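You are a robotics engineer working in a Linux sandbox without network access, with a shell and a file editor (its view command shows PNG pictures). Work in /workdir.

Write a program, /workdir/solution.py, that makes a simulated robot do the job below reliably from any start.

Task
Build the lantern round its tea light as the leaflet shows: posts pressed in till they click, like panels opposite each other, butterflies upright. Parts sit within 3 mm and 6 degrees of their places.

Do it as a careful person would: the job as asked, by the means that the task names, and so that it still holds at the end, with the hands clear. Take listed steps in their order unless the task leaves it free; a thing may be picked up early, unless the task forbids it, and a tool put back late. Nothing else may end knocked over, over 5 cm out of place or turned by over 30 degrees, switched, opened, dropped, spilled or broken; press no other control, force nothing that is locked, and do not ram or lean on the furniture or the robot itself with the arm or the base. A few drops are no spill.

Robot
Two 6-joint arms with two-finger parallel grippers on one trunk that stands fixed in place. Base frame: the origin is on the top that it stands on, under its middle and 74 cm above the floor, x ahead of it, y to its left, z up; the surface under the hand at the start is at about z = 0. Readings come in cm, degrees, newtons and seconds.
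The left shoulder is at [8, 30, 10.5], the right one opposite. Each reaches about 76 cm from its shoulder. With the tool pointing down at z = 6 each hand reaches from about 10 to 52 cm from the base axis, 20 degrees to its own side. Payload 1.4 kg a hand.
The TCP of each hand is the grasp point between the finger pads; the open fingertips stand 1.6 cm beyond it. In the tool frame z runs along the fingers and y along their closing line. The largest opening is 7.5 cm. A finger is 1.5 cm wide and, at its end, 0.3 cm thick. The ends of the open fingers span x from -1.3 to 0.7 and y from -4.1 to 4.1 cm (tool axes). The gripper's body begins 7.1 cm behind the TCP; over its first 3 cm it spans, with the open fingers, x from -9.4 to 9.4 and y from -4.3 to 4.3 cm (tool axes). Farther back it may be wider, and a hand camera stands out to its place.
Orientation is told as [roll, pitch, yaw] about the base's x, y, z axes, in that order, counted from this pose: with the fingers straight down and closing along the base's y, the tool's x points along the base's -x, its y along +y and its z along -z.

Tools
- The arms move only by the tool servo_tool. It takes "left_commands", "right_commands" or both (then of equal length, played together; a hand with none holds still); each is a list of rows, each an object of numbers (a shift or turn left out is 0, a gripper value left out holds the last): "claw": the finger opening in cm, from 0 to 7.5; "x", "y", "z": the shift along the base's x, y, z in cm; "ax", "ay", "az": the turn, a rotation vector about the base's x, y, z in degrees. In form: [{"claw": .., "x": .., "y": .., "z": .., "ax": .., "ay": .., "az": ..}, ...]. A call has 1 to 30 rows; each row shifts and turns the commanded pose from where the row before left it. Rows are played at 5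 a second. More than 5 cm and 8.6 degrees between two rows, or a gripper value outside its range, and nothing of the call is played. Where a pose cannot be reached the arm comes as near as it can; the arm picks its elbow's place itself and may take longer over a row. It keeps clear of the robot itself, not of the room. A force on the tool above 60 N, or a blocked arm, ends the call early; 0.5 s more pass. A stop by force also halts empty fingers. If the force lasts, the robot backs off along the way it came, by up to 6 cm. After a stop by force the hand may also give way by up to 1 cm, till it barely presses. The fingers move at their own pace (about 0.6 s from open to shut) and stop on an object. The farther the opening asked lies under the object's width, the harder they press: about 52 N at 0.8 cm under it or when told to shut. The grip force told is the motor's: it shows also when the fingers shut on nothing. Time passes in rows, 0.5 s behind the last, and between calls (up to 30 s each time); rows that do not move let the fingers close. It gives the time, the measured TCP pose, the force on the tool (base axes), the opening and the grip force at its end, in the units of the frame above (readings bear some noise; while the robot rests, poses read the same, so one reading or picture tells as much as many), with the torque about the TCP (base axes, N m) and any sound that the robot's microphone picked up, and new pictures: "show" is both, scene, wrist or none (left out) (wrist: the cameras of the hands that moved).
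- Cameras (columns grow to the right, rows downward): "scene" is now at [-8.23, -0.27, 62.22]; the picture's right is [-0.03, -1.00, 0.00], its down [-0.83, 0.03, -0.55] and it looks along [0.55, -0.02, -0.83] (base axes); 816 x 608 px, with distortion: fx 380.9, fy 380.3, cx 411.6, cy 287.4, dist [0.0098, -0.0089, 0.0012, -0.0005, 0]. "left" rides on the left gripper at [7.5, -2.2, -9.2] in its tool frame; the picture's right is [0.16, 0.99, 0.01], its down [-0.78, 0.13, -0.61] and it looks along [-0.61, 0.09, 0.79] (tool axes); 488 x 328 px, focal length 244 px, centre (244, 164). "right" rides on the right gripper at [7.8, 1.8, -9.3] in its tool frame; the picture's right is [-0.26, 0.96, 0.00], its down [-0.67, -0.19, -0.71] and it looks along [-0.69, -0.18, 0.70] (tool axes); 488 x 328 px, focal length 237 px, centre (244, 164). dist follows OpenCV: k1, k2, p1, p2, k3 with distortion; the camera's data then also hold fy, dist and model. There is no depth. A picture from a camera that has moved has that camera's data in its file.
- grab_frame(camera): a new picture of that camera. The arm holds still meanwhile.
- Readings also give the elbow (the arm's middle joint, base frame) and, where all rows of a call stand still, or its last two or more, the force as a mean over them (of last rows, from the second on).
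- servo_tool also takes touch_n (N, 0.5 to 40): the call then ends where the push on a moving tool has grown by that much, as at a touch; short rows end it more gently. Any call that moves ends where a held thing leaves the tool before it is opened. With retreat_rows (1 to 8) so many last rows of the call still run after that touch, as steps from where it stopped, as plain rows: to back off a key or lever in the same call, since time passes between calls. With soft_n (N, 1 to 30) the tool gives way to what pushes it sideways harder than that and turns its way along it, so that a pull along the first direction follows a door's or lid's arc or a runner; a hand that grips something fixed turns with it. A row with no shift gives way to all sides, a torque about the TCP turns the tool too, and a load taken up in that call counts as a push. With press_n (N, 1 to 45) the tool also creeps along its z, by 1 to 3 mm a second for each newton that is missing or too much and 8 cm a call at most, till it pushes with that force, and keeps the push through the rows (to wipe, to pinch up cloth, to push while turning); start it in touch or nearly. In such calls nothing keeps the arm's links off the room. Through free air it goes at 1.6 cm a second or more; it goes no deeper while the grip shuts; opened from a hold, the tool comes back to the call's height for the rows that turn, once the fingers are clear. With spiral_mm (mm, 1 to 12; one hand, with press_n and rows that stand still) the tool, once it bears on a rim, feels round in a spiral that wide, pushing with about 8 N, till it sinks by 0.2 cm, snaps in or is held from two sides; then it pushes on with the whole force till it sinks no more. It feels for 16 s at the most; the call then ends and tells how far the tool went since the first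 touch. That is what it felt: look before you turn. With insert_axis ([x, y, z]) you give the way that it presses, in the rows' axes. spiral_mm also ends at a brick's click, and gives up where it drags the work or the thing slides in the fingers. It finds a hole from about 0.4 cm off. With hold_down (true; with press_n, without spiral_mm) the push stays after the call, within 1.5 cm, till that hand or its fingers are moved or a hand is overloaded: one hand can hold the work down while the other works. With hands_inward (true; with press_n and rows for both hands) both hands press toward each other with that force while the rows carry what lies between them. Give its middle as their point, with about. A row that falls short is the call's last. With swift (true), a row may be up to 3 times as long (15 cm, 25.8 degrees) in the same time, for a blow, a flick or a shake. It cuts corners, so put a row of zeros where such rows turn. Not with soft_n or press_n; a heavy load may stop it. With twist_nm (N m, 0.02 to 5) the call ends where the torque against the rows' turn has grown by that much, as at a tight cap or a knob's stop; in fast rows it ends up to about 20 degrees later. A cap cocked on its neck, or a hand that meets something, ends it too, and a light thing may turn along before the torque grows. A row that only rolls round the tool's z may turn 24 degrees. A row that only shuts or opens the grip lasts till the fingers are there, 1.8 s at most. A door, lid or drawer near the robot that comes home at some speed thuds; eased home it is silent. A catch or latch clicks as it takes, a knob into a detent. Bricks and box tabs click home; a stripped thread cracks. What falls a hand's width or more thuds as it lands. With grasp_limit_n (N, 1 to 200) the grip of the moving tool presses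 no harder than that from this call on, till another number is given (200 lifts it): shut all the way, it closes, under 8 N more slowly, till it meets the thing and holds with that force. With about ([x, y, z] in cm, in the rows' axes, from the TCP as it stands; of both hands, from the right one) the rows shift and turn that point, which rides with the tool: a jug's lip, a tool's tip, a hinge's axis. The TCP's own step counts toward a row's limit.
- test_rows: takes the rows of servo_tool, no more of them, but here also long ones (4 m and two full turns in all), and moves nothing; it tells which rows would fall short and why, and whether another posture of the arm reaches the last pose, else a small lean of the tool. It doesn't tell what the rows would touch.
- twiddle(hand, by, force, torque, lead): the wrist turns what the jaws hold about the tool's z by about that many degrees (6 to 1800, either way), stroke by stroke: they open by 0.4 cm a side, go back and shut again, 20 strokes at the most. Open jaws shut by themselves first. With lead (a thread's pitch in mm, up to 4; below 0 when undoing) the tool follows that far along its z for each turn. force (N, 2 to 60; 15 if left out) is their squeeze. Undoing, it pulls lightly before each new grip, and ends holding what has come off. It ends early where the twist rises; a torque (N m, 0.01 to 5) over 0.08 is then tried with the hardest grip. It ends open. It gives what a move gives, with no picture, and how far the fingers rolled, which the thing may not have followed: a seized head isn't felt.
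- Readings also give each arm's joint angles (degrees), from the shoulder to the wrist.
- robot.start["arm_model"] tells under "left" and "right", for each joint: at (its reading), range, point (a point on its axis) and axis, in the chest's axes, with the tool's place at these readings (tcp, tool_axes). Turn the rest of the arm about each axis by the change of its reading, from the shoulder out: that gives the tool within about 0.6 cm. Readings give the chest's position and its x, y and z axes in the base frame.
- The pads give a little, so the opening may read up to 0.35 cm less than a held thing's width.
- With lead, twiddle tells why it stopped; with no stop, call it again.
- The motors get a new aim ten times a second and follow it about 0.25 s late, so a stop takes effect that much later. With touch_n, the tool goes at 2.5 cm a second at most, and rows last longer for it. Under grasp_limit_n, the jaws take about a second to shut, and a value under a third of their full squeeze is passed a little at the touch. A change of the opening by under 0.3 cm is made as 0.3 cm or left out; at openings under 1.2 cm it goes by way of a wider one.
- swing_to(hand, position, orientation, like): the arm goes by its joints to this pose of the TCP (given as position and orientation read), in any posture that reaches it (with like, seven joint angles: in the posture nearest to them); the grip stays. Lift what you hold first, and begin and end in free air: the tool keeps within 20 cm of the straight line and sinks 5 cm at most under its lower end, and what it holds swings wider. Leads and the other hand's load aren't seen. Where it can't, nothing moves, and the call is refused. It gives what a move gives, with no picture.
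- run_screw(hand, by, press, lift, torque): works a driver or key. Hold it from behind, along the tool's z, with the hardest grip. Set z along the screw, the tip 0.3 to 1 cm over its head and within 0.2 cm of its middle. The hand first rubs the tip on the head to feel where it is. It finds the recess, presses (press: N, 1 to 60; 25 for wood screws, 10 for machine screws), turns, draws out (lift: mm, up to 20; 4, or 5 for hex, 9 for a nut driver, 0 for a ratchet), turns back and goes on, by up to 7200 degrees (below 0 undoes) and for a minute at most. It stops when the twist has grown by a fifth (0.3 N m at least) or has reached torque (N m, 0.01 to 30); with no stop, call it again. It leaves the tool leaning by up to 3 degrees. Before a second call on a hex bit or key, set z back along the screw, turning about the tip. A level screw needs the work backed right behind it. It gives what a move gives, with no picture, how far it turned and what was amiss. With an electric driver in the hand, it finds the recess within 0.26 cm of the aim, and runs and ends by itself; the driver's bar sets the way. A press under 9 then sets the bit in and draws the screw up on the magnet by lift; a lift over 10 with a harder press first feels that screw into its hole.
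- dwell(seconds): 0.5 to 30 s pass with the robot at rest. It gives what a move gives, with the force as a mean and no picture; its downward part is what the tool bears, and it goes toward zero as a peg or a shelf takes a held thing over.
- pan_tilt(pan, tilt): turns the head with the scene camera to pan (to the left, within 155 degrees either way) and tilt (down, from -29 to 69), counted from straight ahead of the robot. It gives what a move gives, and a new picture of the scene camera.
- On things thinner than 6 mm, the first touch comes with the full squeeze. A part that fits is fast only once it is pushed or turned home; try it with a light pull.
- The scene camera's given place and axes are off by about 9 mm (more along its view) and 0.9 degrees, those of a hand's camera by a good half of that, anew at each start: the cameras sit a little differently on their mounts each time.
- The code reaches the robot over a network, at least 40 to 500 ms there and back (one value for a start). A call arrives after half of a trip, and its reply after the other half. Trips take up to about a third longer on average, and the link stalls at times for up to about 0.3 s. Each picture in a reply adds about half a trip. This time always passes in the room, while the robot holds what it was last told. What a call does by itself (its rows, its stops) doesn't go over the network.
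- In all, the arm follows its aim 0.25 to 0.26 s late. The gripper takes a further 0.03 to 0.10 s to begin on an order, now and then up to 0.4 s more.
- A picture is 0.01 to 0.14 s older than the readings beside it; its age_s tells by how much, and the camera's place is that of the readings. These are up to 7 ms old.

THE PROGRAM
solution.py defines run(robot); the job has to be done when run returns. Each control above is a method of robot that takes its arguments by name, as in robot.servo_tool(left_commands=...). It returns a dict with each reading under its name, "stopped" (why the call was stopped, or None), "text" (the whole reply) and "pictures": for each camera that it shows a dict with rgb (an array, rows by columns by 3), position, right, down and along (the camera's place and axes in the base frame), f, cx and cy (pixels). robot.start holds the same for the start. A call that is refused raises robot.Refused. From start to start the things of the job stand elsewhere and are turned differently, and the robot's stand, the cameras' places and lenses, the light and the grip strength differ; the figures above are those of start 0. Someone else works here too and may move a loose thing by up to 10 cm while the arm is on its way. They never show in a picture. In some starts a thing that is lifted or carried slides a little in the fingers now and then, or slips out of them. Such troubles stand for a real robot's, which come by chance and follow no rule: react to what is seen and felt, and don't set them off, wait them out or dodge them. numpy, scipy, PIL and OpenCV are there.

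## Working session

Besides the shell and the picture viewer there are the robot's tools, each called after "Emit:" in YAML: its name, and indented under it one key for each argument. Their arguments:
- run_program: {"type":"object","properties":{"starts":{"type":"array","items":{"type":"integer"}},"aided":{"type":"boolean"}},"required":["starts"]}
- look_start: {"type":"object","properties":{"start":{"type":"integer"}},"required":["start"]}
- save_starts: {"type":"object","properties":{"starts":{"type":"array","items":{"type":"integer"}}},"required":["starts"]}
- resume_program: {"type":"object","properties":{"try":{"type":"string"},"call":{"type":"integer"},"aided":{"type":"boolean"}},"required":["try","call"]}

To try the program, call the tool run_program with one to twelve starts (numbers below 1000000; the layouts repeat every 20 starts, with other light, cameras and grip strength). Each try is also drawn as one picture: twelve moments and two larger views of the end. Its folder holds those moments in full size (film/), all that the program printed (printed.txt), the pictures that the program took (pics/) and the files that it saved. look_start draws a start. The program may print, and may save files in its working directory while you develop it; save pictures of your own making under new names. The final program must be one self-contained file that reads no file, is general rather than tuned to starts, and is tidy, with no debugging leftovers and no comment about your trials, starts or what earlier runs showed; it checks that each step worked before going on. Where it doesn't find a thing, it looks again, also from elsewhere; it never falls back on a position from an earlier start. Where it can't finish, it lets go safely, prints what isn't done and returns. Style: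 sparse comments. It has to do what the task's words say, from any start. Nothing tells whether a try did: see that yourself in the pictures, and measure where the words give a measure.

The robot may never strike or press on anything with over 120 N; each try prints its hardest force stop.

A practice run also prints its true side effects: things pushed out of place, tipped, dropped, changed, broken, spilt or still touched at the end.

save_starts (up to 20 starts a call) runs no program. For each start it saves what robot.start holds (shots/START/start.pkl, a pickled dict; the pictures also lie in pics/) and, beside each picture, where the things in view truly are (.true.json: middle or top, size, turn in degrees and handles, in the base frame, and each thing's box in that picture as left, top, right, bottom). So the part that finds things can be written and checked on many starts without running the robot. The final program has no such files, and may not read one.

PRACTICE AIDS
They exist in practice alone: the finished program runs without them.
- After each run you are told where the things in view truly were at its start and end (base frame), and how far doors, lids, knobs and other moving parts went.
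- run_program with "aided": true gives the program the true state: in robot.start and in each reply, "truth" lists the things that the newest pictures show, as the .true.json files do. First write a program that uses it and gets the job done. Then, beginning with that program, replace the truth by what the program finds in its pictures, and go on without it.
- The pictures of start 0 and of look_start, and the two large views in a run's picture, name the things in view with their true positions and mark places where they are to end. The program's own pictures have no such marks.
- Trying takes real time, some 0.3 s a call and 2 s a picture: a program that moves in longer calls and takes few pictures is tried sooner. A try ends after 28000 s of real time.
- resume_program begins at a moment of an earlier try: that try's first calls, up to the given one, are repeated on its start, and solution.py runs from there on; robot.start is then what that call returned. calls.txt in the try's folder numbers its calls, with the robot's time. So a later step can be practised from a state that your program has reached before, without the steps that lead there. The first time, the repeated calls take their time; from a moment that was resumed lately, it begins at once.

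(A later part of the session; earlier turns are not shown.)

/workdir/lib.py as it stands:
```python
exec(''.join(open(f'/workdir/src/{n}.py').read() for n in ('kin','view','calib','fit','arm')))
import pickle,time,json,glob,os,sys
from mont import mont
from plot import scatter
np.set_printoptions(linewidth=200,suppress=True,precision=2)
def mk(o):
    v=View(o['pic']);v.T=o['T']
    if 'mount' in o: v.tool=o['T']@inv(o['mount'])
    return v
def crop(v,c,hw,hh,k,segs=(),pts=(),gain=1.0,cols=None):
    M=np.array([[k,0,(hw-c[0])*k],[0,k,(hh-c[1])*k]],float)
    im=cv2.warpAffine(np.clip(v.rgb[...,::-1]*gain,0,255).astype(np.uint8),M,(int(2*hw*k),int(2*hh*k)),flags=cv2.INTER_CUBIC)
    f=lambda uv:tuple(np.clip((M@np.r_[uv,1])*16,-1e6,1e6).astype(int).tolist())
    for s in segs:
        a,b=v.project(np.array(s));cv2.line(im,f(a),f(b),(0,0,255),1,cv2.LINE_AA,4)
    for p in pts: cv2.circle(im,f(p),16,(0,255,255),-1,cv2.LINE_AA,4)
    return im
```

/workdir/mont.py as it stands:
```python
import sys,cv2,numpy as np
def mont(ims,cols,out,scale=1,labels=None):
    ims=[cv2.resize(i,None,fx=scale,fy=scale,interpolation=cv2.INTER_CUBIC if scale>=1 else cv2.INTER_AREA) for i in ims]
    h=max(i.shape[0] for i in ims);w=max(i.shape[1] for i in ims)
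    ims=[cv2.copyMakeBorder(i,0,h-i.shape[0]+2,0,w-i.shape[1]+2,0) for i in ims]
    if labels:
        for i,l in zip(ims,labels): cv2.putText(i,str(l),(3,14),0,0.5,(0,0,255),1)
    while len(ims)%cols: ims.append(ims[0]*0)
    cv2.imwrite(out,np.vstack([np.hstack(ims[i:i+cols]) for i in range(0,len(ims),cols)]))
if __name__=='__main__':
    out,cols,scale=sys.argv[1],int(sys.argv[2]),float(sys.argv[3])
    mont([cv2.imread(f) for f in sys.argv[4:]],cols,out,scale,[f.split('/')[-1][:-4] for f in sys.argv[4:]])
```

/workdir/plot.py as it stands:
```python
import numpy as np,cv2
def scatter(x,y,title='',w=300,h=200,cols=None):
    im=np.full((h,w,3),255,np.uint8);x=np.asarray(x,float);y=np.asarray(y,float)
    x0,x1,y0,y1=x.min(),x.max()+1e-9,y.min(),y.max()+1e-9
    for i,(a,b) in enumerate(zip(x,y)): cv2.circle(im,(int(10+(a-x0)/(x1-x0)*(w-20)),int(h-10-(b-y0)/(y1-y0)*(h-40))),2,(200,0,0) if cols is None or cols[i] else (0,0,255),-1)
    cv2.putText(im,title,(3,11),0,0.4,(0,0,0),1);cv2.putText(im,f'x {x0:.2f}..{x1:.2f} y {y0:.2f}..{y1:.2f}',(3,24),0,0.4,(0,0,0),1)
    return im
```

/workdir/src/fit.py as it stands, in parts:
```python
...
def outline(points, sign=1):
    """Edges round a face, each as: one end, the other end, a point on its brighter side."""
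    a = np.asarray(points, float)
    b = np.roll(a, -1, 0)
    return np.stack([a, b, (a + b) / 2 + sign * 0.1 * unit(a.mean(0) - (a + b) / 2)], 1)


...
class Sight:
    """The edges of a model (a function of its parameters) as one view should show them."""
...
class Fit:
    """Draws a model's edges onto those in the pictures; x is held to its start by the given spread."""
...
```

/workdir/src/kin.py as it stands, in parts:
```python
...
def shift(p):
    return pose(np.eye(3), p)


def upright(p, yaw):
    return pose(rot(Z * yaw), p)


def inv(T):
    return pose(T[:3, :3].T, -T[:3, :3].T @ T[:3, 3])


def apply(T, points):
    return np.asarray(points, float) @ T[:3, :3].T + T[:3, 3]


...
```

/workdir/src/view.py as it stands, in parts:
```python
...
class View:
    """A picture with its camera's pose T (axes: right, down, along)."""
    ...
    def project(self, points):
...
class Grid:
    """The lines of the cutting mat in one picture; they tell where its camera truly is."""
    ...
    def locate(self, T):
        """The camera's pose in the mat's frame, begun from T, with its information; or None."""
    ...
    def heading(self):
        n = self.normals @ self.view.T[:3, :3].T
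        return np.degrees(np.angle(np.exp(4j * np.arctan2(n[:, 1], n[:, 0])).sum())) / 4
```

Emit:
run_program:
  starts: [0,17]
  aided: true

```text
start 0: the program ran to its end; ended at 838 s after 597 calls; force stops 0; side effects: none; picture: runs/009_start0/film.png
truly, at the start (base frame, cm): square lantern base middle [24.5, -2.5, 0.9], turned -96.0 degrees; teal butterfly panel middle [23.9, 19.4, 5.1], turned -92.0 degrees; purple flower panel middle [27.9, 19.3, 5.1], turned -92.0 degrees; teal butterfly panel middle [32.1, 19.2, 5.1], turned -92.0 degrees; purple flower panel middle [36.1, 19.0, 5.1], turned -92.0 degrees; white wax tea light middle [24.7, -16.5, 1.8], turned 24.0 degrees; lantern roof middle [31.1, -28.0, 3.7], turned -120.0 degrees; grooved post middle [23.6, 12.6, 5.1], turned 153.0 degrees; grooved post middle [27.6, 12.4, 5.1], turned 121.0 degrees; grooved post middle [31.6, 12.3, 5.1], turned -52.0 degrees; grooved post middle [35.7, 12.2, 5.1], turned -61.0 degrees; roof board middle [28.1, -21.5, 0.5], turned -102.0 degrees; panel rack middle [29.8, 16.9, 1.1], turned -92.0 degrees; lantern leaflet middle [57.0, -8.5, 13.1], turned -94.0 degrees; pink napkin middle [27.9, -54.4, 1.5], its own corners [[23.9, -57.2, 0.0], [19.1, -50.8, 0.0], [25.0, -43.2, 0.0], [38.3, -63.8, 0.0]], 32% lying open
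truly, at the end (base frame, cm): square lantern base middle [24.8, -3.4, 0.9], turned -97.0 degrees; teal butterfly panel middle [28.4, -3.8, 5.5], turned -97.0 degrees; purple flower panel middle [25.2, 0.2, 5.5], turned -8.0 degrees; teal butterfly panel middle [21.2, -3.0, 5.5], turned -97.0 degrees; purple flower panel middle [24.3, -7.0, 5.5], turned -7.0 degrees; white wax tea light middle [24.7, -3.4, 2.1], turned 53.0 degrees; lantern roof middle [24.8, -3.5, 12.0], turned -7.0 degrees; grooved post middle [21.6, 0.6, 5.2], turned 83.0 degrees; grooved post middle [28.8, -0.2, 5.2], turned 84.0 degrees; grooved post middle [20.7, -6.6, 5.2], turned -7.0 degrees; grooved post middle [27.9, -7.4, 5.2], turned -97.0 degrees; roof board middle [28.1, -21.5, 0.5], turned -102.0 degrees; pink napkin middle [27.9, -54.4, 1.5], its own corners [[23.9, -57.2, 0.0], [19.1, -50.8, 0.0], [25.0, -43.2, 0.0], [38.3, -63.8, 0.0]], 32% lying open; panel rack middle [29.7, 17.0, 1.1], turned -91.0 degrees; lantern leaflet middle [57.0, -8.5, 13.1], turned -94.0 degrees

start 17: the program ran to its end; ended at 1114 s after 717 calls; force stops 0; side effects: none; picture: runs/009_start17/film.png
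truly, at the start (base frame, cm): square lantern base middle [24.5, -0.2, 0.4], turned -120.0 degrees; teal butterfly panel middle [24.0, 20.8, 4.7], turned -93.0 degrees; purple flower panel middle [28.2, 20.6, 4.7], turned -93.0 degrees; teal butterfly panel middle [32.3, 20.4, 4.7], turned -93.0 degrees; purple flower panel middle [36.3, 20.2, 4.7], turned -93.0 degrees; white wax tea light middle [25.7, -25.0, 1.2], turned 179.0 degrees; lantern roof middle [21.3, -17.8, 3.2], turned 84.0 degrees; grooved post middle [23.5, 13.7, 4.7], turned -49.0 degrees; grooved post middle [27.6, 13.5, 4.7], turned 72.0 degrees; grooved post middle [31.8, 13.3, 4.7], turned -4.0 degrees; grooved post middle [35.9, 13.1, 4.7], turned 171.0 degrees; panel rack middle [29.9, 18.1, 0.5], turned -93.0 degrees; roof board middle [22.0, -19.3, -0.1], turned -94.0 degrees; lantern leaflet middle [54.3, -7.8, 11.8], turned -105.0 degrees; pink napkin middle [23.2, -51.9, 0.9], its own corners [[19.0, -54.4, -0.6], [14.7, -47.7, -0.6], [21.0, -40.5, -0.6], [33.0, -62.0, -0.6]], 32% lying open
truly, at the end (base frame, cm): square lantern base middle [24.5, -0.2, 0.4], turned -120.0 degrees; teal butterfly panel middle [27.8, -2.1, 5.1], turned -120.0 degrees; purple flower panel middle [26.4, 3.0, 5.1], turned -30.0 degrees; teal butterfly panel middle [21.2, 1.7, 5.1], turned -120.0 degrees; purple flower panel middle [22.6, -3.5, 5.1], turned -30.0 degrees; lantern roof middle [24.6, -0.2, 11.8], turned 150.0 degrees; grooved post middle [23.1, 4.9, 4.8], turned -120.0 degrees; grooved post middle [19.4, -1.6, 4.8], turned -29.0 degrees; grooved post middle [29.6, 1.1, 4.8], turned -30.0 degrees; grooved post middle [25.9, -5.4, 4.8], turned 150.0 degrees; pink napkin middle [23.2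, -51.9, 0.9], its own corners [[19.0, -54.4, -0.6], [14.7, -47.7, -0.6], [21.0, -40.5, -0.6], [33.0, -62.0, -0.6]], 32% lying open; roof board middle [22.0, -19.3, -0.1], turned -94.0 degrees; panel rack middle [29.9, 18.1, 0.5], turned -93.0 degrees; lantern leaflet middle [54.3, -7.8, 11.8], turned -105.0 degrees
```

```bash
cd /workdir && for s in 0; do grep -vE '^(look.*True|trim|miss|push)' runs/009_start$s/out.txt | sed "s/tcp \[[^]]*\]//; s/('grooved post[^)]*)//g; s/, , //g" | cut -c1-260; done
```

```text
base [ 25.04  -2.86 -95.44   1.  ] 0.9934782608695653 [24.5 -2.5] -96.00000000000001
choose white wax tea light 4.14 right [-0.24  0.    0.74] 5.0 [ 34.61   0.27 125.31  50.27  90.4    5.72] [55.91 20.51 98.89 56.2  89.55 -2.95]
grip  F [ 0.02 -0.03 -0.02] M [0.0, -0.03, -0.02] open 3.52 11.1 []
lifted  F [-0.7 -0.2 -2.8] M [0.03, -0.05, 0.01] open 3.51 10.4 []
truth 9 [('square lante', [24.5, -2.5, 0.9], -96.0, 0, [0.0, 1.9]), ('white wax te', [24.6, -16.6, 3.6], 24.0, 0, [2.8, 4.3])]
truth 13 [('square lante', [24.5, -2.5, 0.9], -96.0, 0, [0.0, 1.9]), ('white wax te', [24.4, -2.5, 2.9], 54.0, 0, [2.2, 3.7])]
tea down [-0.06 -0.07 -0.02  0.05 -0.1  -0.15]  F [-0.6 -0.9  3.5] M [-0.02, -0.01, 0.03] open 3.51 10.4 []
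truth 15 [('square lante', [24.5, -2.5, 0.9], -96.0, 0, [0.0, 1.9]), ('white wax te', [24.4, -2.6, 2.1], 54.0, 0, [1.4, 2.9])]
truth 17 [('square lante', [24.5, -2.5, 0.9], -96.0, 0, [0.0, 1.9]), ('white wax te', [24.4, -2.6, 2.1], 54.0, 0, [1.4, 2.9])]
base [ 23.05  -2.75 -95.44   1.  ] 0.9941972920696325 [24.5 -2.5] -96.00000000000001
choose grooved post 1.52 left [-0.41  0.   -1.62] 20.0 [ 69.72  49.94  41.51  91.39 109.45  92.41] [ 64.81  27.83  78.71  92.99  96.11 157.09]
grip  F [-0.75  0.25  0.14] M [-0.01, 0.0, -0.02] open 1.25 52.1 []
lifted  F [-0.8  1.2 -2.2] M [-0.04, -0.05, 0.0] open 1.25 52.5 []
held [ 0.06  0.01  0.13  0.1  -1.03 -0.06] 0.7692307692307693
PECK [0.7 0.  2.2] [ 0.  -0.  -4.4] [-0.6  0.7 -0. ] 0.0 False 
pressed [-0.13  0.02 -0.87 -0.09  0.04 -0.3 ]
truth 28 [('square lante', [24.5, -2.6, 0.9], -95.0, 0, [0.0, 1.9]), ('white wax te', [24.4, -2.7, 2.1], 54.0, 0, [1.4, 2.9]), ]
choose grooved post 1.82 left [-0.47  0.   -2.69] 30.0 [ 66.22  30.66  79.13  45.26 106.3   26.92] [ 60.25  16.48  97.8   52.84 116.76  58.1 ]
grip  F [-0.95  0.13 -0.11] M [-0.02, -0.03, 0.04] open 1.26 51.9 []
lifted  F [-0.1  0.  -1.8] M [-0.04, -0.03, -0.01] open 1.26 51.7 []
held [ 0.05  0.    0.04 -0.02 -1.47  0.  ] 0.4772727272727273
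PECK [ 0.2 -0.4  1.4] [ 0.5  0.4 -6.6] [1.1 0.6 0.3] -0.0 False 
pressed [-0.1   0.09 -0.92  0.64  0.1   1.2 ]
truth 35 [('square lante', [24.8, -2.8, 0.9], -96.0, 0, [0.0, 1.9]), ('white wax te', [24.6, -2.9, 2.1], 53.0, 0, [1.4, 2.9])]
choose grooved post 2.05 left [-0.33  0.   -2.55] 10.0 None [ 56.79   3.96 110.86  74.68  94.1  148.71]
grip  F [-0.98  0.37  0.3 ] M [0.0, 0.0, 0.02] open 1.26 52.2 []
lifted  F [ 0.1  0.3 -2.6] M [-0.02, -0.05, 0.0] open 1.26 52.4 []
held [-0.02  0.03  0.04  0.24 -0.03 -0.  ] 0.8421052631578947
PECK [-0.   0.5  1.6] [ 0.3  0.5 -5.2] [ 0.   0.9 -0.1] -0.0 False 
pressed [ 0.02  0.03 -0.95  0.02  0.82 -0.  ]
truth 42 [('square lante', [24.6, -2.9, 0.9], -97.0, 0, [0.0, 1.9]), ('white wax te', [24.5, -3.0, 2.1], 53.0, 0, [1.4, 2.9]), ]
choose grooved post 1.87 left [-0.41  0.   -2.62] 20.0 None [ 48.19  19.9   92.21  85.05 101.1  141.52]
grip  F [-1.21  0.8  -0.16] M [0.02, 0.02, -0.02] open 1.26 52.0 []
lifted  F [ 0.3  0.4 -3.1] M [-0.02, -0.05, 0.02] open 1.26 52.0 []
held [ 0.04  0.01  0.08  0.16 -1.01 -0.05] 0.8409090909090909
PECK [ 2.  -2.2  1.6] [ 1.9 -2.3  0.6] [-0.3  0.1 -0.4] 1.0 False 
PECK [-0.3  1.   2.1] [ 0.1  0.  -5.2] [-0.4  0.8 -0.3] -1.0 False 
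base lost 0.36
pressed [ 0.36  0.22 -0.89  0.   -0.02 -0.47]
truth 49 [('square lante', [24.8, -3.4, 0.9], -97.0, 0, [0.0, 1.9]), ('white wax te', [24.7, -3.4, 2.1], 53.0, 0, [1.4, 2.9])]
POSTS DONE 320.0
choose teal butterfly panel 1.58 left [-0.41  0.   -2.12] 20.0 None [ 51.6   26.51  82.76  88.58  99.97 145.28]
grip  F [-0.57  0.54  0.  ] M [0.03, 0.02, 0.0] open 0.1 52.3 []
lifted  F [-0.3 -0.1 -2.7] M [0.0, -0.07, 0.02] open 0.1 51.9 []
truth 55 [('square lante', [24.8, -3.4, 0.9], -97.0, 0, [0.0, 1.9]), ('teal butterf', [23.8, 19.4, 7.1], -91.0, 1, [2.9, 11.2]), ('purple flowe', [27.9, 19.3, 5.1], -92.0, 0, [1.0, 9.2]), ('teal butterf', [32.1, 19.2, 5.1], -92.0, 4, [1.0, 9.2]), ('purple flow
held [-0.07 -0.03 -0.07 -0.24  0.05  0.78] 0.8958333333333334 [0.06 0.02 0.09 0.24 0.8  0.19]
PECK [ 1.5 -1.7  3.3] [-0.3 -0.1  0. ] [3.8 0.1 1.1] [-0.5 -0.  -0. ] 3.0 [24.78 -3.4 ] -97.1
held [ 0.05  0.01  0.04  0.1  -0.25 -0.34] 0.845360824742268 [0.07 0.02 0.09 0.23 0.81 0.19]
PECK [ 0.6 -1.5  3.2] [-0.3  0.1  0.3] [-0.5 -0.7 -9.3] [-1.3  1.6  0.3] -2.0 [24.78 -3.41] -97.1
held [-0.   -0.   -0.01 -0.03  0.23 -0.09] 0.8775510204081632 [0.06 0.02 0.09 0.23 0.79 0.19]
PECK [ 0.8 -1.   3.1] [-0.3  0.3  0.1] [-0.9 -0.7 -9. ] [-1.3  1.9  0.1] -1.0 [24.78 -3.42] -97.2
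held [ 0.01  0.01  0.   -0.01 -0.26  0.16] 0.8969072164948454 [0.06 0.02 0.09 0.24 0.8  0.19]
PECK [0.2 0.4 2.6] [ 0.   0.3 -0.2] [-0.5 -0.1 -9.5] [-1.2  1.7 -0.1] -2.0 [24.78 -3.42] -97.2
truth 61 [('square lante', [24.8, -3.4, 0.9], -97.0, 0, [0.0, 1.9]), ('teal butterf', [28.4, -3.9, 12.9], -97.0, 2, [8.8, 17.1]), ('white wax te', [24.7, -3.4, 2.1], 53.0, 0, [1.4, 2.9])]
down 2.5 [-0.04  0.03 -3.04 -0.23  0.55 -0.17] [ 3.3 -3.9  2. ]
down 4 [-0.05  0.02 -4.26 -0.3   0.57 -0.06] [ 2.6 -3.4  1.8]
down 5.5 [-0.01  0.08 -5.8  -0.12  0.35 -0.07] [ 2.2 -4.6  1.4]
down 7 [-0.03  0.09 -7.23 -0.09  0.35 -0.07] [ 2.9 -3.5  1.2]
down 8.366771402354317 [-0.05  0.04 -8.35 -0.01  0.2  -0.05] [ 2.  -2.9  5. ]
down 9.26321119546371 [-0.03  0.11 -8.47  0.5  -0.27  0.04] [ 0.3 -2.1  9.8]
seat [-0.02  0.03 -8.36  0.59 -0.23  0.05]
truth 63 [('square lante', [24.8, -3.4, 0.9], -97.0, 0, [0.0, 1.9]), ('teal butterf', [28.4, -3.8, 5.5], -97.0, 1, [1.4, 9.7]), ('white wax te', [24.7, -3.4, 2.1], 53.0, 0, [1.4, 2.9])]
released  F [-0.47  1.73 -0.46] M [-0.01, -0.03, 0.0] open 1.2 0.1 []
truth 65 [('square lante', [24.8, -3.4, 0.9], -97.0, 0, [0.0, 1.9]), ('teal butterf', [28.4, -3.8, 5.5], -97.0, 0, [1.4, 9.6]), ('white wax te', [24.7, -3.4, 2.1], 53.0, 0, [1.4, 2.9])]
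choose teal butterfly panel 1.96 left [-0.47  0.   -2.19] 30.0 None [ 63.35  28.17  82.88  98.13  99.34 158.12]
grip  F [-1.13  0.67  0.64] M [0.0, -0.06, -0.1] open 0.1 51.8 []
lifted  F [-0.9 -0.5 -2.3] M [-0.03, -0.05, 0.02] open 0.1 52.4 []
truth 71 [('square lante', [24.8, -3.4, 0.9], -97.0, 0, [0.0, 1.9]), ('teal butterf', [28.4, -3.8, 5.5], -97.0, 0, [1.4, 9.6]), ('purple flowe', [27.9, 19.3, 5.1], -92.0, 0, [1.0, 9.2]), ('teal butterf', [31.9, 19.2, 7.6], -91.0, 0, [3.5, 11.7]), ('purple flow
held [ 0.07 -0.01 -0.02 -0.37  1.09  0.51] 0.9368421052631579 [0.06 0.02 0.08 0.2  0.79 0.19]
PECK [-1.2 -0.2  2.6] [0.2 0.1 0.2] [ -1.3  -0.4 -10.8] [-1.1  1.9  0.2] -1.0 [24.78 -3.43] -97.2
held [ 0.02  0.01  0.01 -0.08  0.18  0.15] 0.925531914893617 [0.06 0.02 0.08 0.2  0.81 0.18]
PECK [-1.  -0.8  3.6] [0.1 0.1 0.1] [ -1.5  -0.5 -13.1] [-1.4  2.4 -0.1] -1.0 [24.79 -3.43] -97.1
held [0.   0.   0.   0.   0.01 0.04] 0.9042553191489362 [0.06 0.02 0.08 0.21 0.83 0.19]
PECK [1.1 0.2 3.7] [ 0.2 -0.3 -0.1] [5.8 1.7 1.2] [-0.1 -0.4 -0.1] 2.0 [24.8  -3.43] -97.3
held [ 0.    0.   -0.   -0.07  0.15 -0.05] 0.9578947368421052 [0.06 0.02 0.08 0.19 0.75 0.18]
PECK [-0.1  0.2  2.3] [0.2 0.2 0.1] [-0.1 -0.   0.4] [-0.2  0.7  0.1] 3.0 [24.8  -3.44] -97.3
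held [ 0.01  0.    0.01  0.05 -0.22  0.12] 0.9247311827956989 [0.06 0.02 0.08 0.2  0.8  0.19]
PECK [-0.1 -0.1  1.8] [-0.   0.3  0.1] [ -1.   -0.4 -11.9] [-1.4  2.3  0. ] -1.0 [24.78 -3.44] -97.2
truth 78 [('square lante', [24.8, -3.4, 0.9], -97.0, 0, [0.0, 1.9]), ('teal butterf', [28.4, -3.8, 5.5], -97.0, 0, [1.4, 9.6]), ('teal butterf', [21.2, -3.1, 12.7], -98.0, 1, [8.5, 16.8]), ('white wax te', [24.7, -3.4, 2.1], 53.0, 0, [1.4, 2.9])]
down 2.5 [-0.06 -0.03 -2.8  -0.17  0.57 -0.1 ] [ 1.6 -2.2  1.7]
down 4 [-0.03 -0.01 -4.06  0.05  0.2  -0.05] [ 1.8 -2.6  1.4]
down 5.5 [-0.02  0.02 -5.45  0.09  0.11 -0.02] [ 0.7 -0.2  2.7]
down 7 [-0.06  0.01 -7.34 -0.15  0.41  0.03] [0.1 0.  1.9]
down 8.366771402354317 [-0.01  0.03 -8.18  0.02  0.08  0.2 ] [ 0.6 -1.4  5. ]
down 9.26321119546371 [ 0.09  0.02 -8.57  0.03 -0.16  0.4 ] [-0.3  1.5 11.4]
seat [ 0.1   0.02 -8.37  0.05 -0.19  0.44]
truth 80 [('square lante', [24.8, -3.4, 0.9], -97.0, 0, [0.0, 1.9]), ('teal butterf', [28.4, -3.8, 5.5], -97.0, 0, [1.4, 9.6]), ('teal butterf', [21.2, -3.0, 5.5], -97.0, 0, [1.4, 9.6]), ('white wax te', [24.7, -3.4, 2.1], 53.0, 0, [1.4, 2.9])]
released  F [-0.12  0.53  0.41] M [0.07, 0.05, -0.02] open 1.2 0.1 []
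truth 82 [('square lante', [24.8, -3.4, 0.9], -97.0, 0, [0.0, 1.9]), ('teal butterf', [28.4, -3.8, 5.5], -97.0, 0, [1.4, 9.6]), ('teal butterf', [21.2, -3.0, 5.5], -97.0, 0, [1.4, 9.6]), ('white wax te', [24.7, -3.4, 2.1], 53.0, 0, [1.4, 2.9])]
choose purple flower panel 1.94 left [-0.47  0.   -2.19] 30.0 None [ 64.68  13.43 101.32  55.37 117.96  64.54]
grip  F [-1.12  0.54  0.15] M [0.0, -0.01, 0.0] open 0.1 51.6 []
lifted  F [-0.2  0.3 -3. ] M [-0.01, -0.03, 0.01] open 0.1 51.8 []
truth 88 [('square lante', [24.8, -3.4, 0.9], -97.0, 0, [0.0, 1.9]), ('teal butterf', [28.4, -3.8, 5.5], -97.0, 0, [1.4, 9.6]), ('purple flowe', [27.7, 19.3, 7.6], -91.0, 0, [3.5, 11.7]), ('teal butterf', [21.2, -3.0, 5.5], -97.0, 0, [1.4, 9.6]), ('purple flow
held [ 0.08 -0.01  0.04  0.06 -0.3   0.09] 0.9456521739130435 [0.08 0.02 0.09 0.22 0.78 0.2 ]
base lost 0.38095238095238093
base lost 0.46153846153846156
PECK [0.8 0.5 2.4] [-0.   0.   0.5] [  0.2   0.5 -11.1] [1.9 1.3 0.5] -1.0 [24.8  -3.44] -97.3
held [ 0.09  0.02  0.06 -0.09  0.04  0.16] 0.9565217391304348 [0.06 0.02 0.08 0.21 0.8  0.19]
base lost 0.42857142857142855
PECK [-0.5 -2.5  2.8] [-0.3  0.1  0.8] [-1.  -2.9 -1.1] [0.3 0.5 0.7] 3.0 [24.81 -3.37] -97.8
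held [ 0.05  0.01  0.02 -0.19  0.96  0.01] 0.9333333333333333 [0.06 0.02 0.08 0.22 0.83 0.19]
PECK [-0.7  1.2  2.9] [ 0.5  0.2 -0.1] [-0.5  1.1 -0.4] [ 1.2  0.6 -0.3] 4.0 [24.82 -3.34] -98.6
held [ 0.01  0.    0.   -0.   -0.02  0.04] 0.9666666666666667 [0.06 0.02 0.08 0.21 0.79 0.19]
base lost 0.5
PECK [ 0.1 -0.4  3.7] [0.1 0.1 0.4] [ 0.5 -0.8 -2.2] [0.9 0.6 0.2] 2.0 [24.82 -3.34] -98.4
held [-0.    0.   -0.    0.03 -0.1   0.01] 0.9 [0.06 0.02 0.08 0.21 0.82 0.19]
base lost 0.46153846153846156
base lost 0.3333333333333333
PECK [-0.2 -0.4  2.4] [0.2 0.2 0.1] [-0.  -0.6 -7.9] [1.6 1.1 0.2] -0.0 [24.82 -3.35] -98.4
truth 95 [('square lante', [24.8, -3.4, 0.9], -97.0, 0, [0.0, 1.9]), ('teal butterf', [28.4, -3.8, 5.5], -97.0, 0, [1.4, 9.6]), ('purple flowe', [25.2, 0.1, 13.3], -8.0, 2, [9.2, 17.5]), ('teal butterf', [21.2, -3.0, 5.5], -97.0, 0, [1.4, 9.6]), ('white wax te
down 2.5 [ 0.02 -0.05 -2.69  0.04  0.19  0.19] [ 0.8 -3.7  1.7]
down 4 [ 0.06 -0.02 -4.25 -0.22  0.01  0.31] [ 0.9 -3.5  1.4]
down 5.5 [ 0.06 -0.07 -5.32 -0.42 -0.18  0.23] [ 0.4 -1.   1.4]
down 7 [ 0.08 -0.06 -7.23 -0.29 -0.07  0.28] [-0.2  0.3  0.9]
down 8.366771402354317 [ 0.09 -0.1  -8.42 -0.46 -0.18  0.23] [-0.1 -0.4  1.8]
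down 9.26321119546371 [ 0.03 -0.11 -8.71 -0.23 -0.03  0.24] [-1.  -0.1 11.1]
base lost 0.35294117647058826
seat [ 0.1  -0.09 -8.59 -0.26 -0.08  0.28]
truth 97 [('square lante', [24.8, -3.4, 0.9], -97.0, 0, [0.0, 1.9]), ('teal butterf', [28.4, -3.8, 5.5], -97.0, 0, [1.4, 9.6]), ('teal butterf', [21.2, -3.0, 5.5], -97.0, 0, [1.4, 9.6]), ('white wax te', [24.7, -3.4, 2.1], 53.0, 0, [1.4, 2.9]), ]
released  F [-0.26  0.85 -0.44] M [0.0, 0.0, 0.0] open 1.2 0.0 []
truth 99 [('square lante', [24.8, -3.4, 0.9], -97.0, 0, [0.0, 1.9]), ('teal butterf', [28.4, -3.8, 5.5], -97.0, 0, [1.4, 9.6]), ('purple flowe', [25.2, 0.2, 5.5], -8.0, 0, [1.4, 9.6]), ('teal butterf', [21.2, -3.0, 5.5], -97.0, 0, [1.4, 9.6]), ('white wax te',
choose purple flower panel 2.25 left [-0.41  0.   -2.12] 20.0 None [ 54.59   1.91 113.08  56.07 107.31  56.82]
grip  F [-2.06  0.33 -0.06] M [-0.02, -0.03, -0.03] open 0.1 52.1 []
lifted  F [-0.6  0.9 -2.2] M [0.0, -0.06, -0.01] open 0.1 51.9 []
truth 105 [('square lante', [24.8, -3.4, 0.9], -97.0, 0, [0.0, 1.9]), ('teal butterf', [28.4, -3.8, 5.5], -97.0, 0, [1.4, 9.6]), ('purple flowe', [25.2, 0.2, 5.5], -8.0, 0, [1.4, 9.6]), ('teal butterf', [21.2, -3.0, 5.5], -97.0, 0, [1.4, 9.6]), ('purple flowe'
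held [ 0.05 -0.01  0.03  0.2  -0.01  0.14] 0.8865979381443299 [0.07 0.02 0.09 0.23 0.77 0.21]
PECK [ 1.3 -0.4  2.9] [-0.1  0.2  0.1] [ 0.7  0.5 -7.4] [1.3 0.9 0.2] 2.0 [24.78 -3.45] -97.1
held [-0.   -0.    0.    0.03 -0.05  0.11] 0.8315789473684211 [0.07 0.02 0.09 0.23 0.78 0.23]
PECK [-0.2 -1.   1.6] [-0.3 -0.2 -0.2] [ 0.1  0.2 -8.4] [ 1.1  0.5 -0.2] -1.0 [24.78 -3.44] -97.1
held [ 0.    0.    0.01  0.03 -0.08 -0.01] 0.7684210526315789 [0.07 0.02 0.09 0.24 0.83 0.24]
PECK [ 0.1 -0.4  2.2] [-0.1 -0.2  0.2] [-0.   0.4 -6.1] [1.  0.4 0.3] -2.0 [24.8  -3.45] -97.1
held [-0.01 -0.   -0.    0.   -0.01  0.04] 0.8105263157894737 [0.07 0.02 0.09 0.23 0.82 0.24]
PECK [-0.4 -0.3  2.5] [ 0.1 -0.  -0.2] [-0.2  0.2 -9.5] [1.7 0.8 0. ] 0.0 [24.78 -3.44] -97.2
truth 111 [('square lante', [24.8, -3.4, 0.9], -97.0, 0, [0.0, 1.9]), ('teal butterf', [28.4, -3.8, 5.5], -97.0, 0, [1.4, 9.6]), ('purple flowe', [25.2, 0.2, 5.5], -8.0, 0, [1.4, 9.6]), ('teal butterf', [21.2, -3.0, 5.5], -97.0, 0, [1.4, 9.6]), ('purple flowe'
down 2.5 [ 0.08  0.05 -2.78  0.81  0.06  0.04] [ 1.  -5.1  1.8]
down 4 [ 0.09  0.03 -4.27  0.4  -0.09  0.04] [ 1.5 -4.7  2.2]
down 5.5 [ 0.04 -0.02 -5.74  0.26 -0.02 -0.04] [ 2.4 -4.2  1.3]
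down 7 [ 0.07  0.01 -6.99  0.24 -0.1   0.08] [ 1.6 -3.6  0.4]
down 8.366771402354317 [ 0.09  0.03 -8.44  0.13 -0.15  0.09] [ 1.1 -1.1  1.3]
down 9.26321119546371 [ 0.1   0.03 -8.77 -0.06 -0.28  0.1 ] [ 0.7 -3.5  7.1]
seat [ 0.02 -0.02 -8.69 -0.2  -0.19  0.12]
truth 113 [('square lante', [24.8, -3.4, 0.9], -97.0, 0, [0.0, 1.9]), ('teal butterf', [28.4, -3.8, 5.5], -97.0, 0, [1.4, 9.6]), ('purple flowe', [25.2, 0.2, 5.5], -8.0, 0, [1.4, 9.6]), ('teal butterf', [21.2, -3.0, 5.5], -97.0, 0, [1.4, 9.6]), ('purple flowe'
released  F [ 0.04  0.12 -0.16] M [0.02, 0.01, -0.01] open 1.2 0.1 []
truth 115 [('square lante', [24.8, -3.4, 0.9], -97.0, 0, [0.0, 1.9]), ('teal butterf', [28.4, -3.8, 5.5], -97.0, 0, [1.4, 9.6]), ('purple flowe', [25.2, 0.2, 5.5], -8.0, 0, [1.4, 9.6]), ('teal butterf', [21.2, -3.0, 5.5], -97.0, 0, [1.4, 9.6]), ('purple flowe'
choose lantern roof 1.03 right [-0.42  0.   -0.33] 15.0 [  5.51  -5.97 124.17  50.16  98.39  29.9 ] [ 53.88   8.2   88.92  70.16  82.37 -32.61]
grip  F [-0.31  0.07 -0.12] M [0.0, 0.03, 0.04] open 1.84 51.9 []
lifted  F [-0.2  0.2 -2.5] M [0.02, -0.04, 0.03] open 1.84 51.8 []
truth 121 [('square lante', [24.8, -3.4, 0.9], -97.0, 0, [0.0, 1.9]), ('teal butterf', [28.4, -3.8, 5.5], -97.0, 0, [1.4, 9.6]), ('purple flowe', [25.2, 0.2, 5.5], -8.0, 0, [1.4, 9.6]), ('teal butterf', [21.2, -3.0, 5.5], -97.0, 0, [1.4, 9.6]), ('purple flowe'
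truth 125 [('square lante', [24.8, -3.4, 0.9], -97.0, 0, [0.0, 1.9]), ('teal butterf', [28.4, -3.8, 5.5], -97.0, 0, [1.4, 9.6]), ('purple flowe', [25.2, 0.2, 5.5], -8.0, 0, [1.4, 9.6]), ('teal butterf', [21.2, -3.0, 5.5], -97.0, 0, [1.4, 9.6]), ('purple flowe'
roof down [ 0.03  0.03 -0.45  0.05  0.22 -0.11]  F [ 0.  -0.3  0.1] M [-0.04, -0.02, 0.01] open 1.84 51.6 []
truth 127 [('square lante', [24.8, -3.4, 0.9], -97.0, 0, [0.0, 1.9]), ('teal butterf', [28.4, -3.8, 5.5], -97.0, 0, [1.4, 9.6]), ('purple flowe', [25.2, 0.2, 5.5], -8.0, 0, [1.4, 9.6]), ('teal butterf', [21.2, -3.0, 5.5], -97.0, 0, [1.4, 9.6]), ('purple flowe'
roof down [ 0.02  0.03 -0.48  0.56 -0.16 -0.07]  F [ 0.1 -0.2  1.7] M [-0.02, 0.12, -0.01] open 1.84 52.1 []
truth 129 [('square lante', [24.8, -3.4, 0.9], -97.0, 0, [0.0, 1.9]), ('teal butterf', [28.4, -3.8, 5.5], -97.0, 0, [1.4, 9.6]), ('purple flowe', [25.2, 0.2, 5.5], -8.0, 0, [1.4, 9.6]), ('teal butterf', [21.2, -3.0, 5.5], -97.0, 0, [1.4, 9.6]), ('purple flowe'
roof down [ 0.01  0.02 -0.5   1.31 -0.69 -0.08]  F [-0.1 -0.3  3.3] M [0.02, 0.01, 0.0] open 1.84 52.2 []
truth 131 [('square lante', [24.8, -3.4, 0.9], -97.0, 0, [0.0, 1.9]), ('teal butterf', [28.4, -3.8, 5.5], -97.0, 0, [1.4, 9.6]), ('purple flowe', [25.2, 0.2, 5.5], -8.0, 0, [1.4, 9.6]), ('teal butterf', [21.2, -3.0, 5.5], -97.0, 0, [1.4, 9.6]), ('purple flowe'
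truth 133 [('square lante', [24.8, -3.4, 0.9], -97.0, 0, [0.0, 1.9]), ('teal butterf', [28.4, -3.8, 5.5], -97.0, 0, [1.4, 9.6]), ('purple flowe', [25.2, 0.2, 5.5], -8.0, 0, [1.4, 9.6]), ('teal butterf', [21.2, -3.0, 5.5], -97.0, 0, [1.4, 9.6]), ('purple flowe'
```

```bash
cd /workdir && ls runs/009_start0/film | tail -4; grep -E '^(PECK|choose|roof|pressed|base lost)' runs/009_start17/out.txt | cut -c1-110 | tail -42; cat > t22.py <<'EOF'
from lib import *
L=pickle.load(open('runs/009_start0/log.pkl','rb'))
I=[12,56,89,106,118,124]
mont([L[i]['pic']['rgb'][...,::-1].copy() for i in I],2,'v/a.png',1,[f"{i} {L[i]['tag']}" for i in I])
im=cv2.imread('runs/009_start0/film.png');print(im.shape)
cv2.imwrite('v/b.png',cv2.resize(im[int(im.shape[0]*.58):],None,fx=.75,fy=.75,interpolation=cv2.INTER_AREA))
for i in (121,125,127,129,133): print([(t['centre'],t['yaw'],t['tilt'],t['foot_top_z']) for t in L[i]['truth'] if t['name']=='lantern roof'])
EOF
python3 t22.py
```

```text
08_678s.png
09_807s.png
10_826s.png
11_838s.png
choose white wax tea light 2.93 right [-0.24  0.    0.71] 5.0 [  6.52 -10.3  135.51  52.64  94.23  71.25] [58.
choose grooved post 1.82 left [-0.47  0.   -2.69] 30.0 [ 70.92  26.77  83.97  41.31 103.15  31.2 ] [ 70.71  28
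PECK [ 0.2 -1.6  2.1] [ 0.7  0.1 -5.3] [0.8 1.2 0.1] -1.0 False 
pressed [ 0.63 -0.02 -1.05  0.08 -1.63 -0.12]
choose grooved post 1.17 left [-0.41  0.   -2.62] 20.0 [ 65.54  52.62  37.89  85.98 108.48  87.24] [  63.98   
PECK [0.3 0.1 1.6] [-0.4 -0.4 -7.4] [-1.5  0.9  0.4] 0.0 False 
pressed [ 0.07  0.09 -0.9   0.66 -1.25  1.36]
choose grooved post 1.43 left [-0.41  0.   -2.62] 20.0 [ 60.88  54.86  34.11  81.21 106.71  67.75] [ 55.18  25
PECK [ 0.7 -0.6  2.2] [-0.4 -0.1 -6.1] [ 0.4  1.3 -0.2] -2.0 False 
pressed [ 0.96 -0.05 -0.93 -0.55 -2.77 -1.89]
choose grooved post 1.74 left [-0.41  0.   -2.62] 20.0 None [ 53.72   8.25 105.65  62.33 108.55  85.62]
PECK [ 0.6 -0.1  2.2] [-0.5  0.2 -6. ] [ 0.7  1.1 -0.1] -1.0 False 
pressed [ 1.01 -0.11 -0.91 -0.47 -2.68 -0.31]
choose teal butterfly panel 2.95 left [ 0.53  0.   -2.19] 30.0 None [ 52.64  35.91  70.62 102.54  92.67 176.88
PECK [-1.2  1.4  2.7] [-0.3  0.5  0.3] [-1.1  1.5 -1.5] [-1.   0.8  0.4] 2.0 [24.52 -0.21] -120.1
PECK [ 0.4 -1.3  3.1] [-0.9  0.3 -0.3] [  1.2   0.1 -10.3] [-2.6  0.9 -0.6] -2.0 [24.51 -0.2 ] -120.0
PECK [ 1.1 -1.1  4.2] [-1.4  0.2 -0.2] [  1.3  -0.1 -12.5] [-3.5  1.  -0.1] -1.0 [24.52 -0.2 ] -120.0
PECK [-0.3 -0.1  2.9] [-0.8  0.3 -0.1] [  1.3   0.  -11.2] [-2.7  0.7 -0. ] -1.0 [24.5  -0.21] -120.1
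choose teal butterfly panel 1.24 left [-0.41  0.   -2.12] 20.0 None [  63.61   27.15   81.19   90.62   87.43 -
PECK [ 1.  -0.1  2.3] [-0.3 -0.   0.1] [  0.7  -0.4 -10.1] [-2.3  1.1  0. ] 0.0 [24.52 -0.22] -120.0
PECK [-0.  -0.4  2.5] [-0.2 -0.  -0.1] [  1.   -0.3 -10.3] [-2.3  0.9 -0.1] -1.0 [24.52 -0.22] -120.0
PECK [-0.8 -1.3  2.9] [-0.2  0.1 -0.2] [-0.8 -1.2 -1.7] [-1.2  0.6 -0.2] 3.0 [24.52 -0.22] -120.0
PECK [-0.1 -0.2  2.5] [-0.3  0.3  0.1] [  0.9   0.1 -10.8] [-2.5  1.2 -0.1] 0.0 [24.52 -0.22] -120.0
choose purple flower panel 1.13 left [-0.41  0.   -2.12] 20.0 None [ 60.73  25.32  82.98  70.92 108.66  94.83]
PECK [ 0.3 -1.5  3.7] [ 0.   0.4 -0.1] [ -0.4  -0.4 -11.6] [ 1.4  2.9 -0.1] -1.0 [24.52 -0.23] -120.1
PECK [1.8 2.  2.9] [-0.   0.8  0.3] [1.8 2.  1.5] [0.1 1.2 0.3] 2.0 [24.52 -0.23] -120.0
PECK [0.8 0.7 3.3] [0.3 0.9 0.5] [-0.7  0.2 -9.8] [1.1 3.3 0.5] -2.0 [24.51 -0.23] -120.0
PECK [-0.1  0.4  4. ] [ 0.1  1.2 -0.1] [-0.9  0.2 -9.8] [ 1.1  3.5 -0.1] -2.0 [24.51 -0.24] -120.0
choose purple flower panel 1.49 left [-0.41  0.   -2.12] 20.0 None [ 60.84   8.82 104.64  65.74 108.66  94.79]
PECK [-1.3 -0.8  3.3] [ 0.2  0.4 -0.4] [-1.5 -0.6 -2.8] [ 0.8  1.2 -0.4] -0.0 [24.53 -0.24] -120.0
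PECK [ 0.5 -0.4  2.9] [0.1 0.3 0.2] [ 0.2  0.  -9.3] [1.3 1.9 0.2] 0.0 [24.53 -0.24] -120.0
PECK [0.2 1.  3.2] [ 0.3  0.4 -0. ] [-0.2  0.8 -9. ] [ 1.3  2.  -0.1] 0.0 [24.54 -0.23] -119.9
PECK [-0.   0.5  2.9] [0.2 0.2 0.1] [-0.1  0.6 -7.6] [1.2 1.5 0.1] 1.0 [24.54 -0.23] -120.0
choose lantern roof 0.98 right [-0.42  0.   -0.37] 15.0 [ 38.61 -20.21 135.06  53.76  99.48  47.85] [57.33 11.
roof down [ 0.06 -0.04 -0.68 -0.36  0.21 -0.03] tcp [24.44 -0.55 14.9 ] F [ 0.1 -0.8 -0.4] M [0.01, 0.01, 0.01
roof down [ 0.05 -0.06 -0.67  0.02 -0.05 -0.03] tcp [24.43 -0.57 14.9 ] F [-1.  -0.1  1.2] M [-0.12, -0.05, 0.
roof down [ 0.1   0.02 -0.79  0.84 -0.53 -0.01] tcp [24.48 -0.49 14.78] F [-0.4 -0.3  2.6] M [0.0, -0.06, -0.0
(1000, 1280, 3)
[([30.9, -28.0, 6.6], -120.0, 0, [3.9, 9.3])]
[([24.8, -3.5, 12.8], -8.0, 0, [10.1, 15.5])]
[([24.8, -3.5, 12.0], -7.0, 0, [9.3, 14.7])]
[([24.8, -3.5, 12.0], -7.0, 0, [9.3, 14.7])]
[([24.8, -3.5, 12.0], -7.0, 0, [9.3, 14.7])]
```

View /workdir/v/a.png

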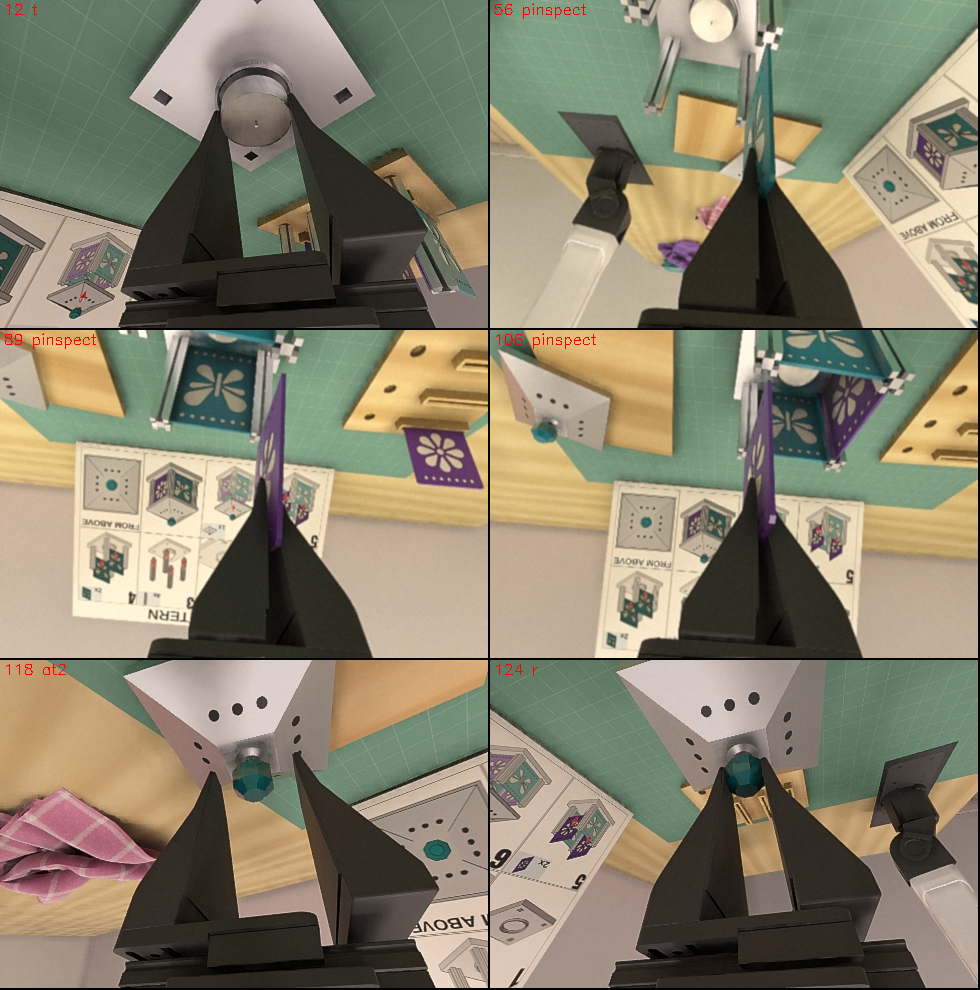

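View /workdir/v/b.png

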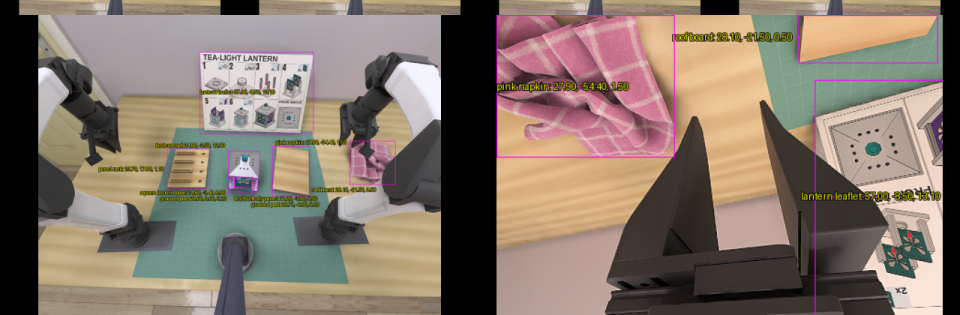

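```bash
cd /workdir && cat >> lib.py <<'EOF'
def scene(s):
    st=pickle.load(open(f'/workdir/shots/{s}/start.pkl','rb'));v=View(st['pictures']['scene']);g=Grid(v);M=upright([0,0,0],g.heading());v.T=M@g.locate(inv(M)@v.T)[0]
    return v,json.load(open(f'/workdir/shots/{s}/pics/000_scene.true.json'))['things']
SHOTS=sorted(int(d) for d in os.listdir('/workdir/shots') if os.path.exists(f'/workdir/shots/{d}/start.pkl'))
EOF
cat > t23.py <<'EOF'
from lib import *
ims=[]
for s in SHOTS:
    v,T=scene(s);t=[t for t in T if 'leaflet' in t['name']][0];b=[t for t in T if 'board' in t['name']][0]
    F=upright([*t['centre'][:2],0],t['yaw'])@shift([0,-t['size'][1]/2,0]);w=t['size'][0]/2;h=t['size'][2]
    def E(x): return apply(F@upright([x[0],x[1],0],x[2]),outline([[w*x[4],0,0],[w*x[4],h*np.tan(np.radians(x[3])),h],[-w*x[4],h*np.tan(np.radians(x[3])),h],[-w*x[4],0,0]]))
    f=Fit([Sight(v,E,v.colour[...,2].copy())],[0,0,0,20,1],[2,2,2,10,.03],(20,14,10,6,4,3,2))
    print(s,t['size'],F[:2,3],t['yaw'],f.x,round(f.share,2),b['size'])
    if s in (1,7,12,13,15,16): ims.append(crop(v,v.project(np.array([36,0,4.])),175,150,.95,E(f.x)[:,:2]))
mont(ims,3,'v/a.png')
EOF
python3 t23.py
```

```text
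0 [41.7, 19.1, 26.3] [47.47 -7.83] -94.0 [-1.97 -1.12  0.61 19.94  0.97] 0.52 [12.7, 19.3, 1.1]
1 [39.2, 18.0, 24.7] [38.64 -7.28] -72.0 [ 0.48  0.01 -2.55 27.28  1.  ] 0.75 [11.2, 18.6, 1.1]
2 [40.3, 18.5, 25.4] [43.66  5.78] -88.0 [ 0.61  0.15  0.23 20.76  0.99] 0.54 [11.2, 19.1, 1.0]
3 [41.0, 18.8, 25.9] [46.79 -5.81] -82.0 [ 0.21 -1.25 -1.67 26.26  1.  ] 0.71 [12.9, 19.8, 1.0]
4 [40.9, 18.8, 25.8] [45.88 -2.03] -104.0 [-0.24  1.08  1.02 16.88  1.08] 0.45 [12.2, 17.9, 1.1]
5 [41.8, 19.2, 26.4] [42.34 -8.76] -95.0 [ 0.18  1.11 -0.93 25.77  1.  ] 0.61 [12.7, 18.8, 1.2]
6 [40.2, 18.4, 25.4] [ 39.07 -15.28] -97.0 [-0.16  0.92  0.57 20.38  1.07] 0.48 [11.1, 19.3, 1.0]
7 [39.3, 18.0, 24.9] [ 49.21 -14.79] -92.0 [-0.5  -0.62 -0.61 20.58  0.91] 0.63 [12.4, 19.7, 1.0]
8 [40.7, 18.7, 25.7] [35.05  0.3 ] -90.0 [ 0.55  2.31 -1.08 21.44  0.99] 0.45 [12.6, 18.0, 1.2]
9 [39.5, 18.1, 24.9] [46.05  4.74] -89.0 [ 0.24  0.33 -0.5  23.31  1.  ] 0.45 [12.5, 18.8, 1.2]
10 [39.1, 17.9, 24.7] [44.46  1.73] -87.0 [ 0.72  0.46 -1.29 29.5   1.01] 0.98 [12.6, 19.5, 1.0]
11 [40.7, 18.7, 25.7] [39.87 -3.25] -69.0 [ 1.78 -0.11 -1.54 26.17  1.  ] 0.63 [13.0, 18.0, 1.1]
12 [39.7, 18.2, 25.1] [49.05 -8.51] -72.0 [ 1.64  0.41 -1.9  29.37  1.01] 0.94 [12.2, 19.1, 1.2]
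13 [40.1, 18.4, 25.3] [49.94 -1.67] -77.0 [ 1.44  0.11 -0.57 29.43  1.01] 0.98 [11.8, 18.5, 1.1]
14 [40.2, 18.4, 25.4] [45.37 -2.32] -83.0 [ 1.25 -0.9  -0.9  26.65  1.  ] 0.71 [12.3, 18.1, 1.2]
15 [41.7, 19.1, 26.4] [40.57 -9.67] -86.0 [ 0.77 -1.35 -1.23 26.48  1.  ] 0.7 [11.6, 17.7, 1.1]
16 [41.1, 18.8, 25.9] [ 43.17 -13.25] -97.0 [ 0.42 -0.5  -0.73 20.69  0.99] 0.54 [12.2, 19.0, 1.1]
17 [39.5, 18.1, 24.9] [45.56 -5.46] -105.0 [-0.11  0.43  0.71 20.28  0.99] 0.52 [12.5, 18.5, 1.1]
19 [41.5, 19.0, 26.2] [39.32 -7.94] -94.0 [ 0.54  1.22 -0.66 26.84  1.  ] 0.61 [11.5, 17.9, 1.1]
```

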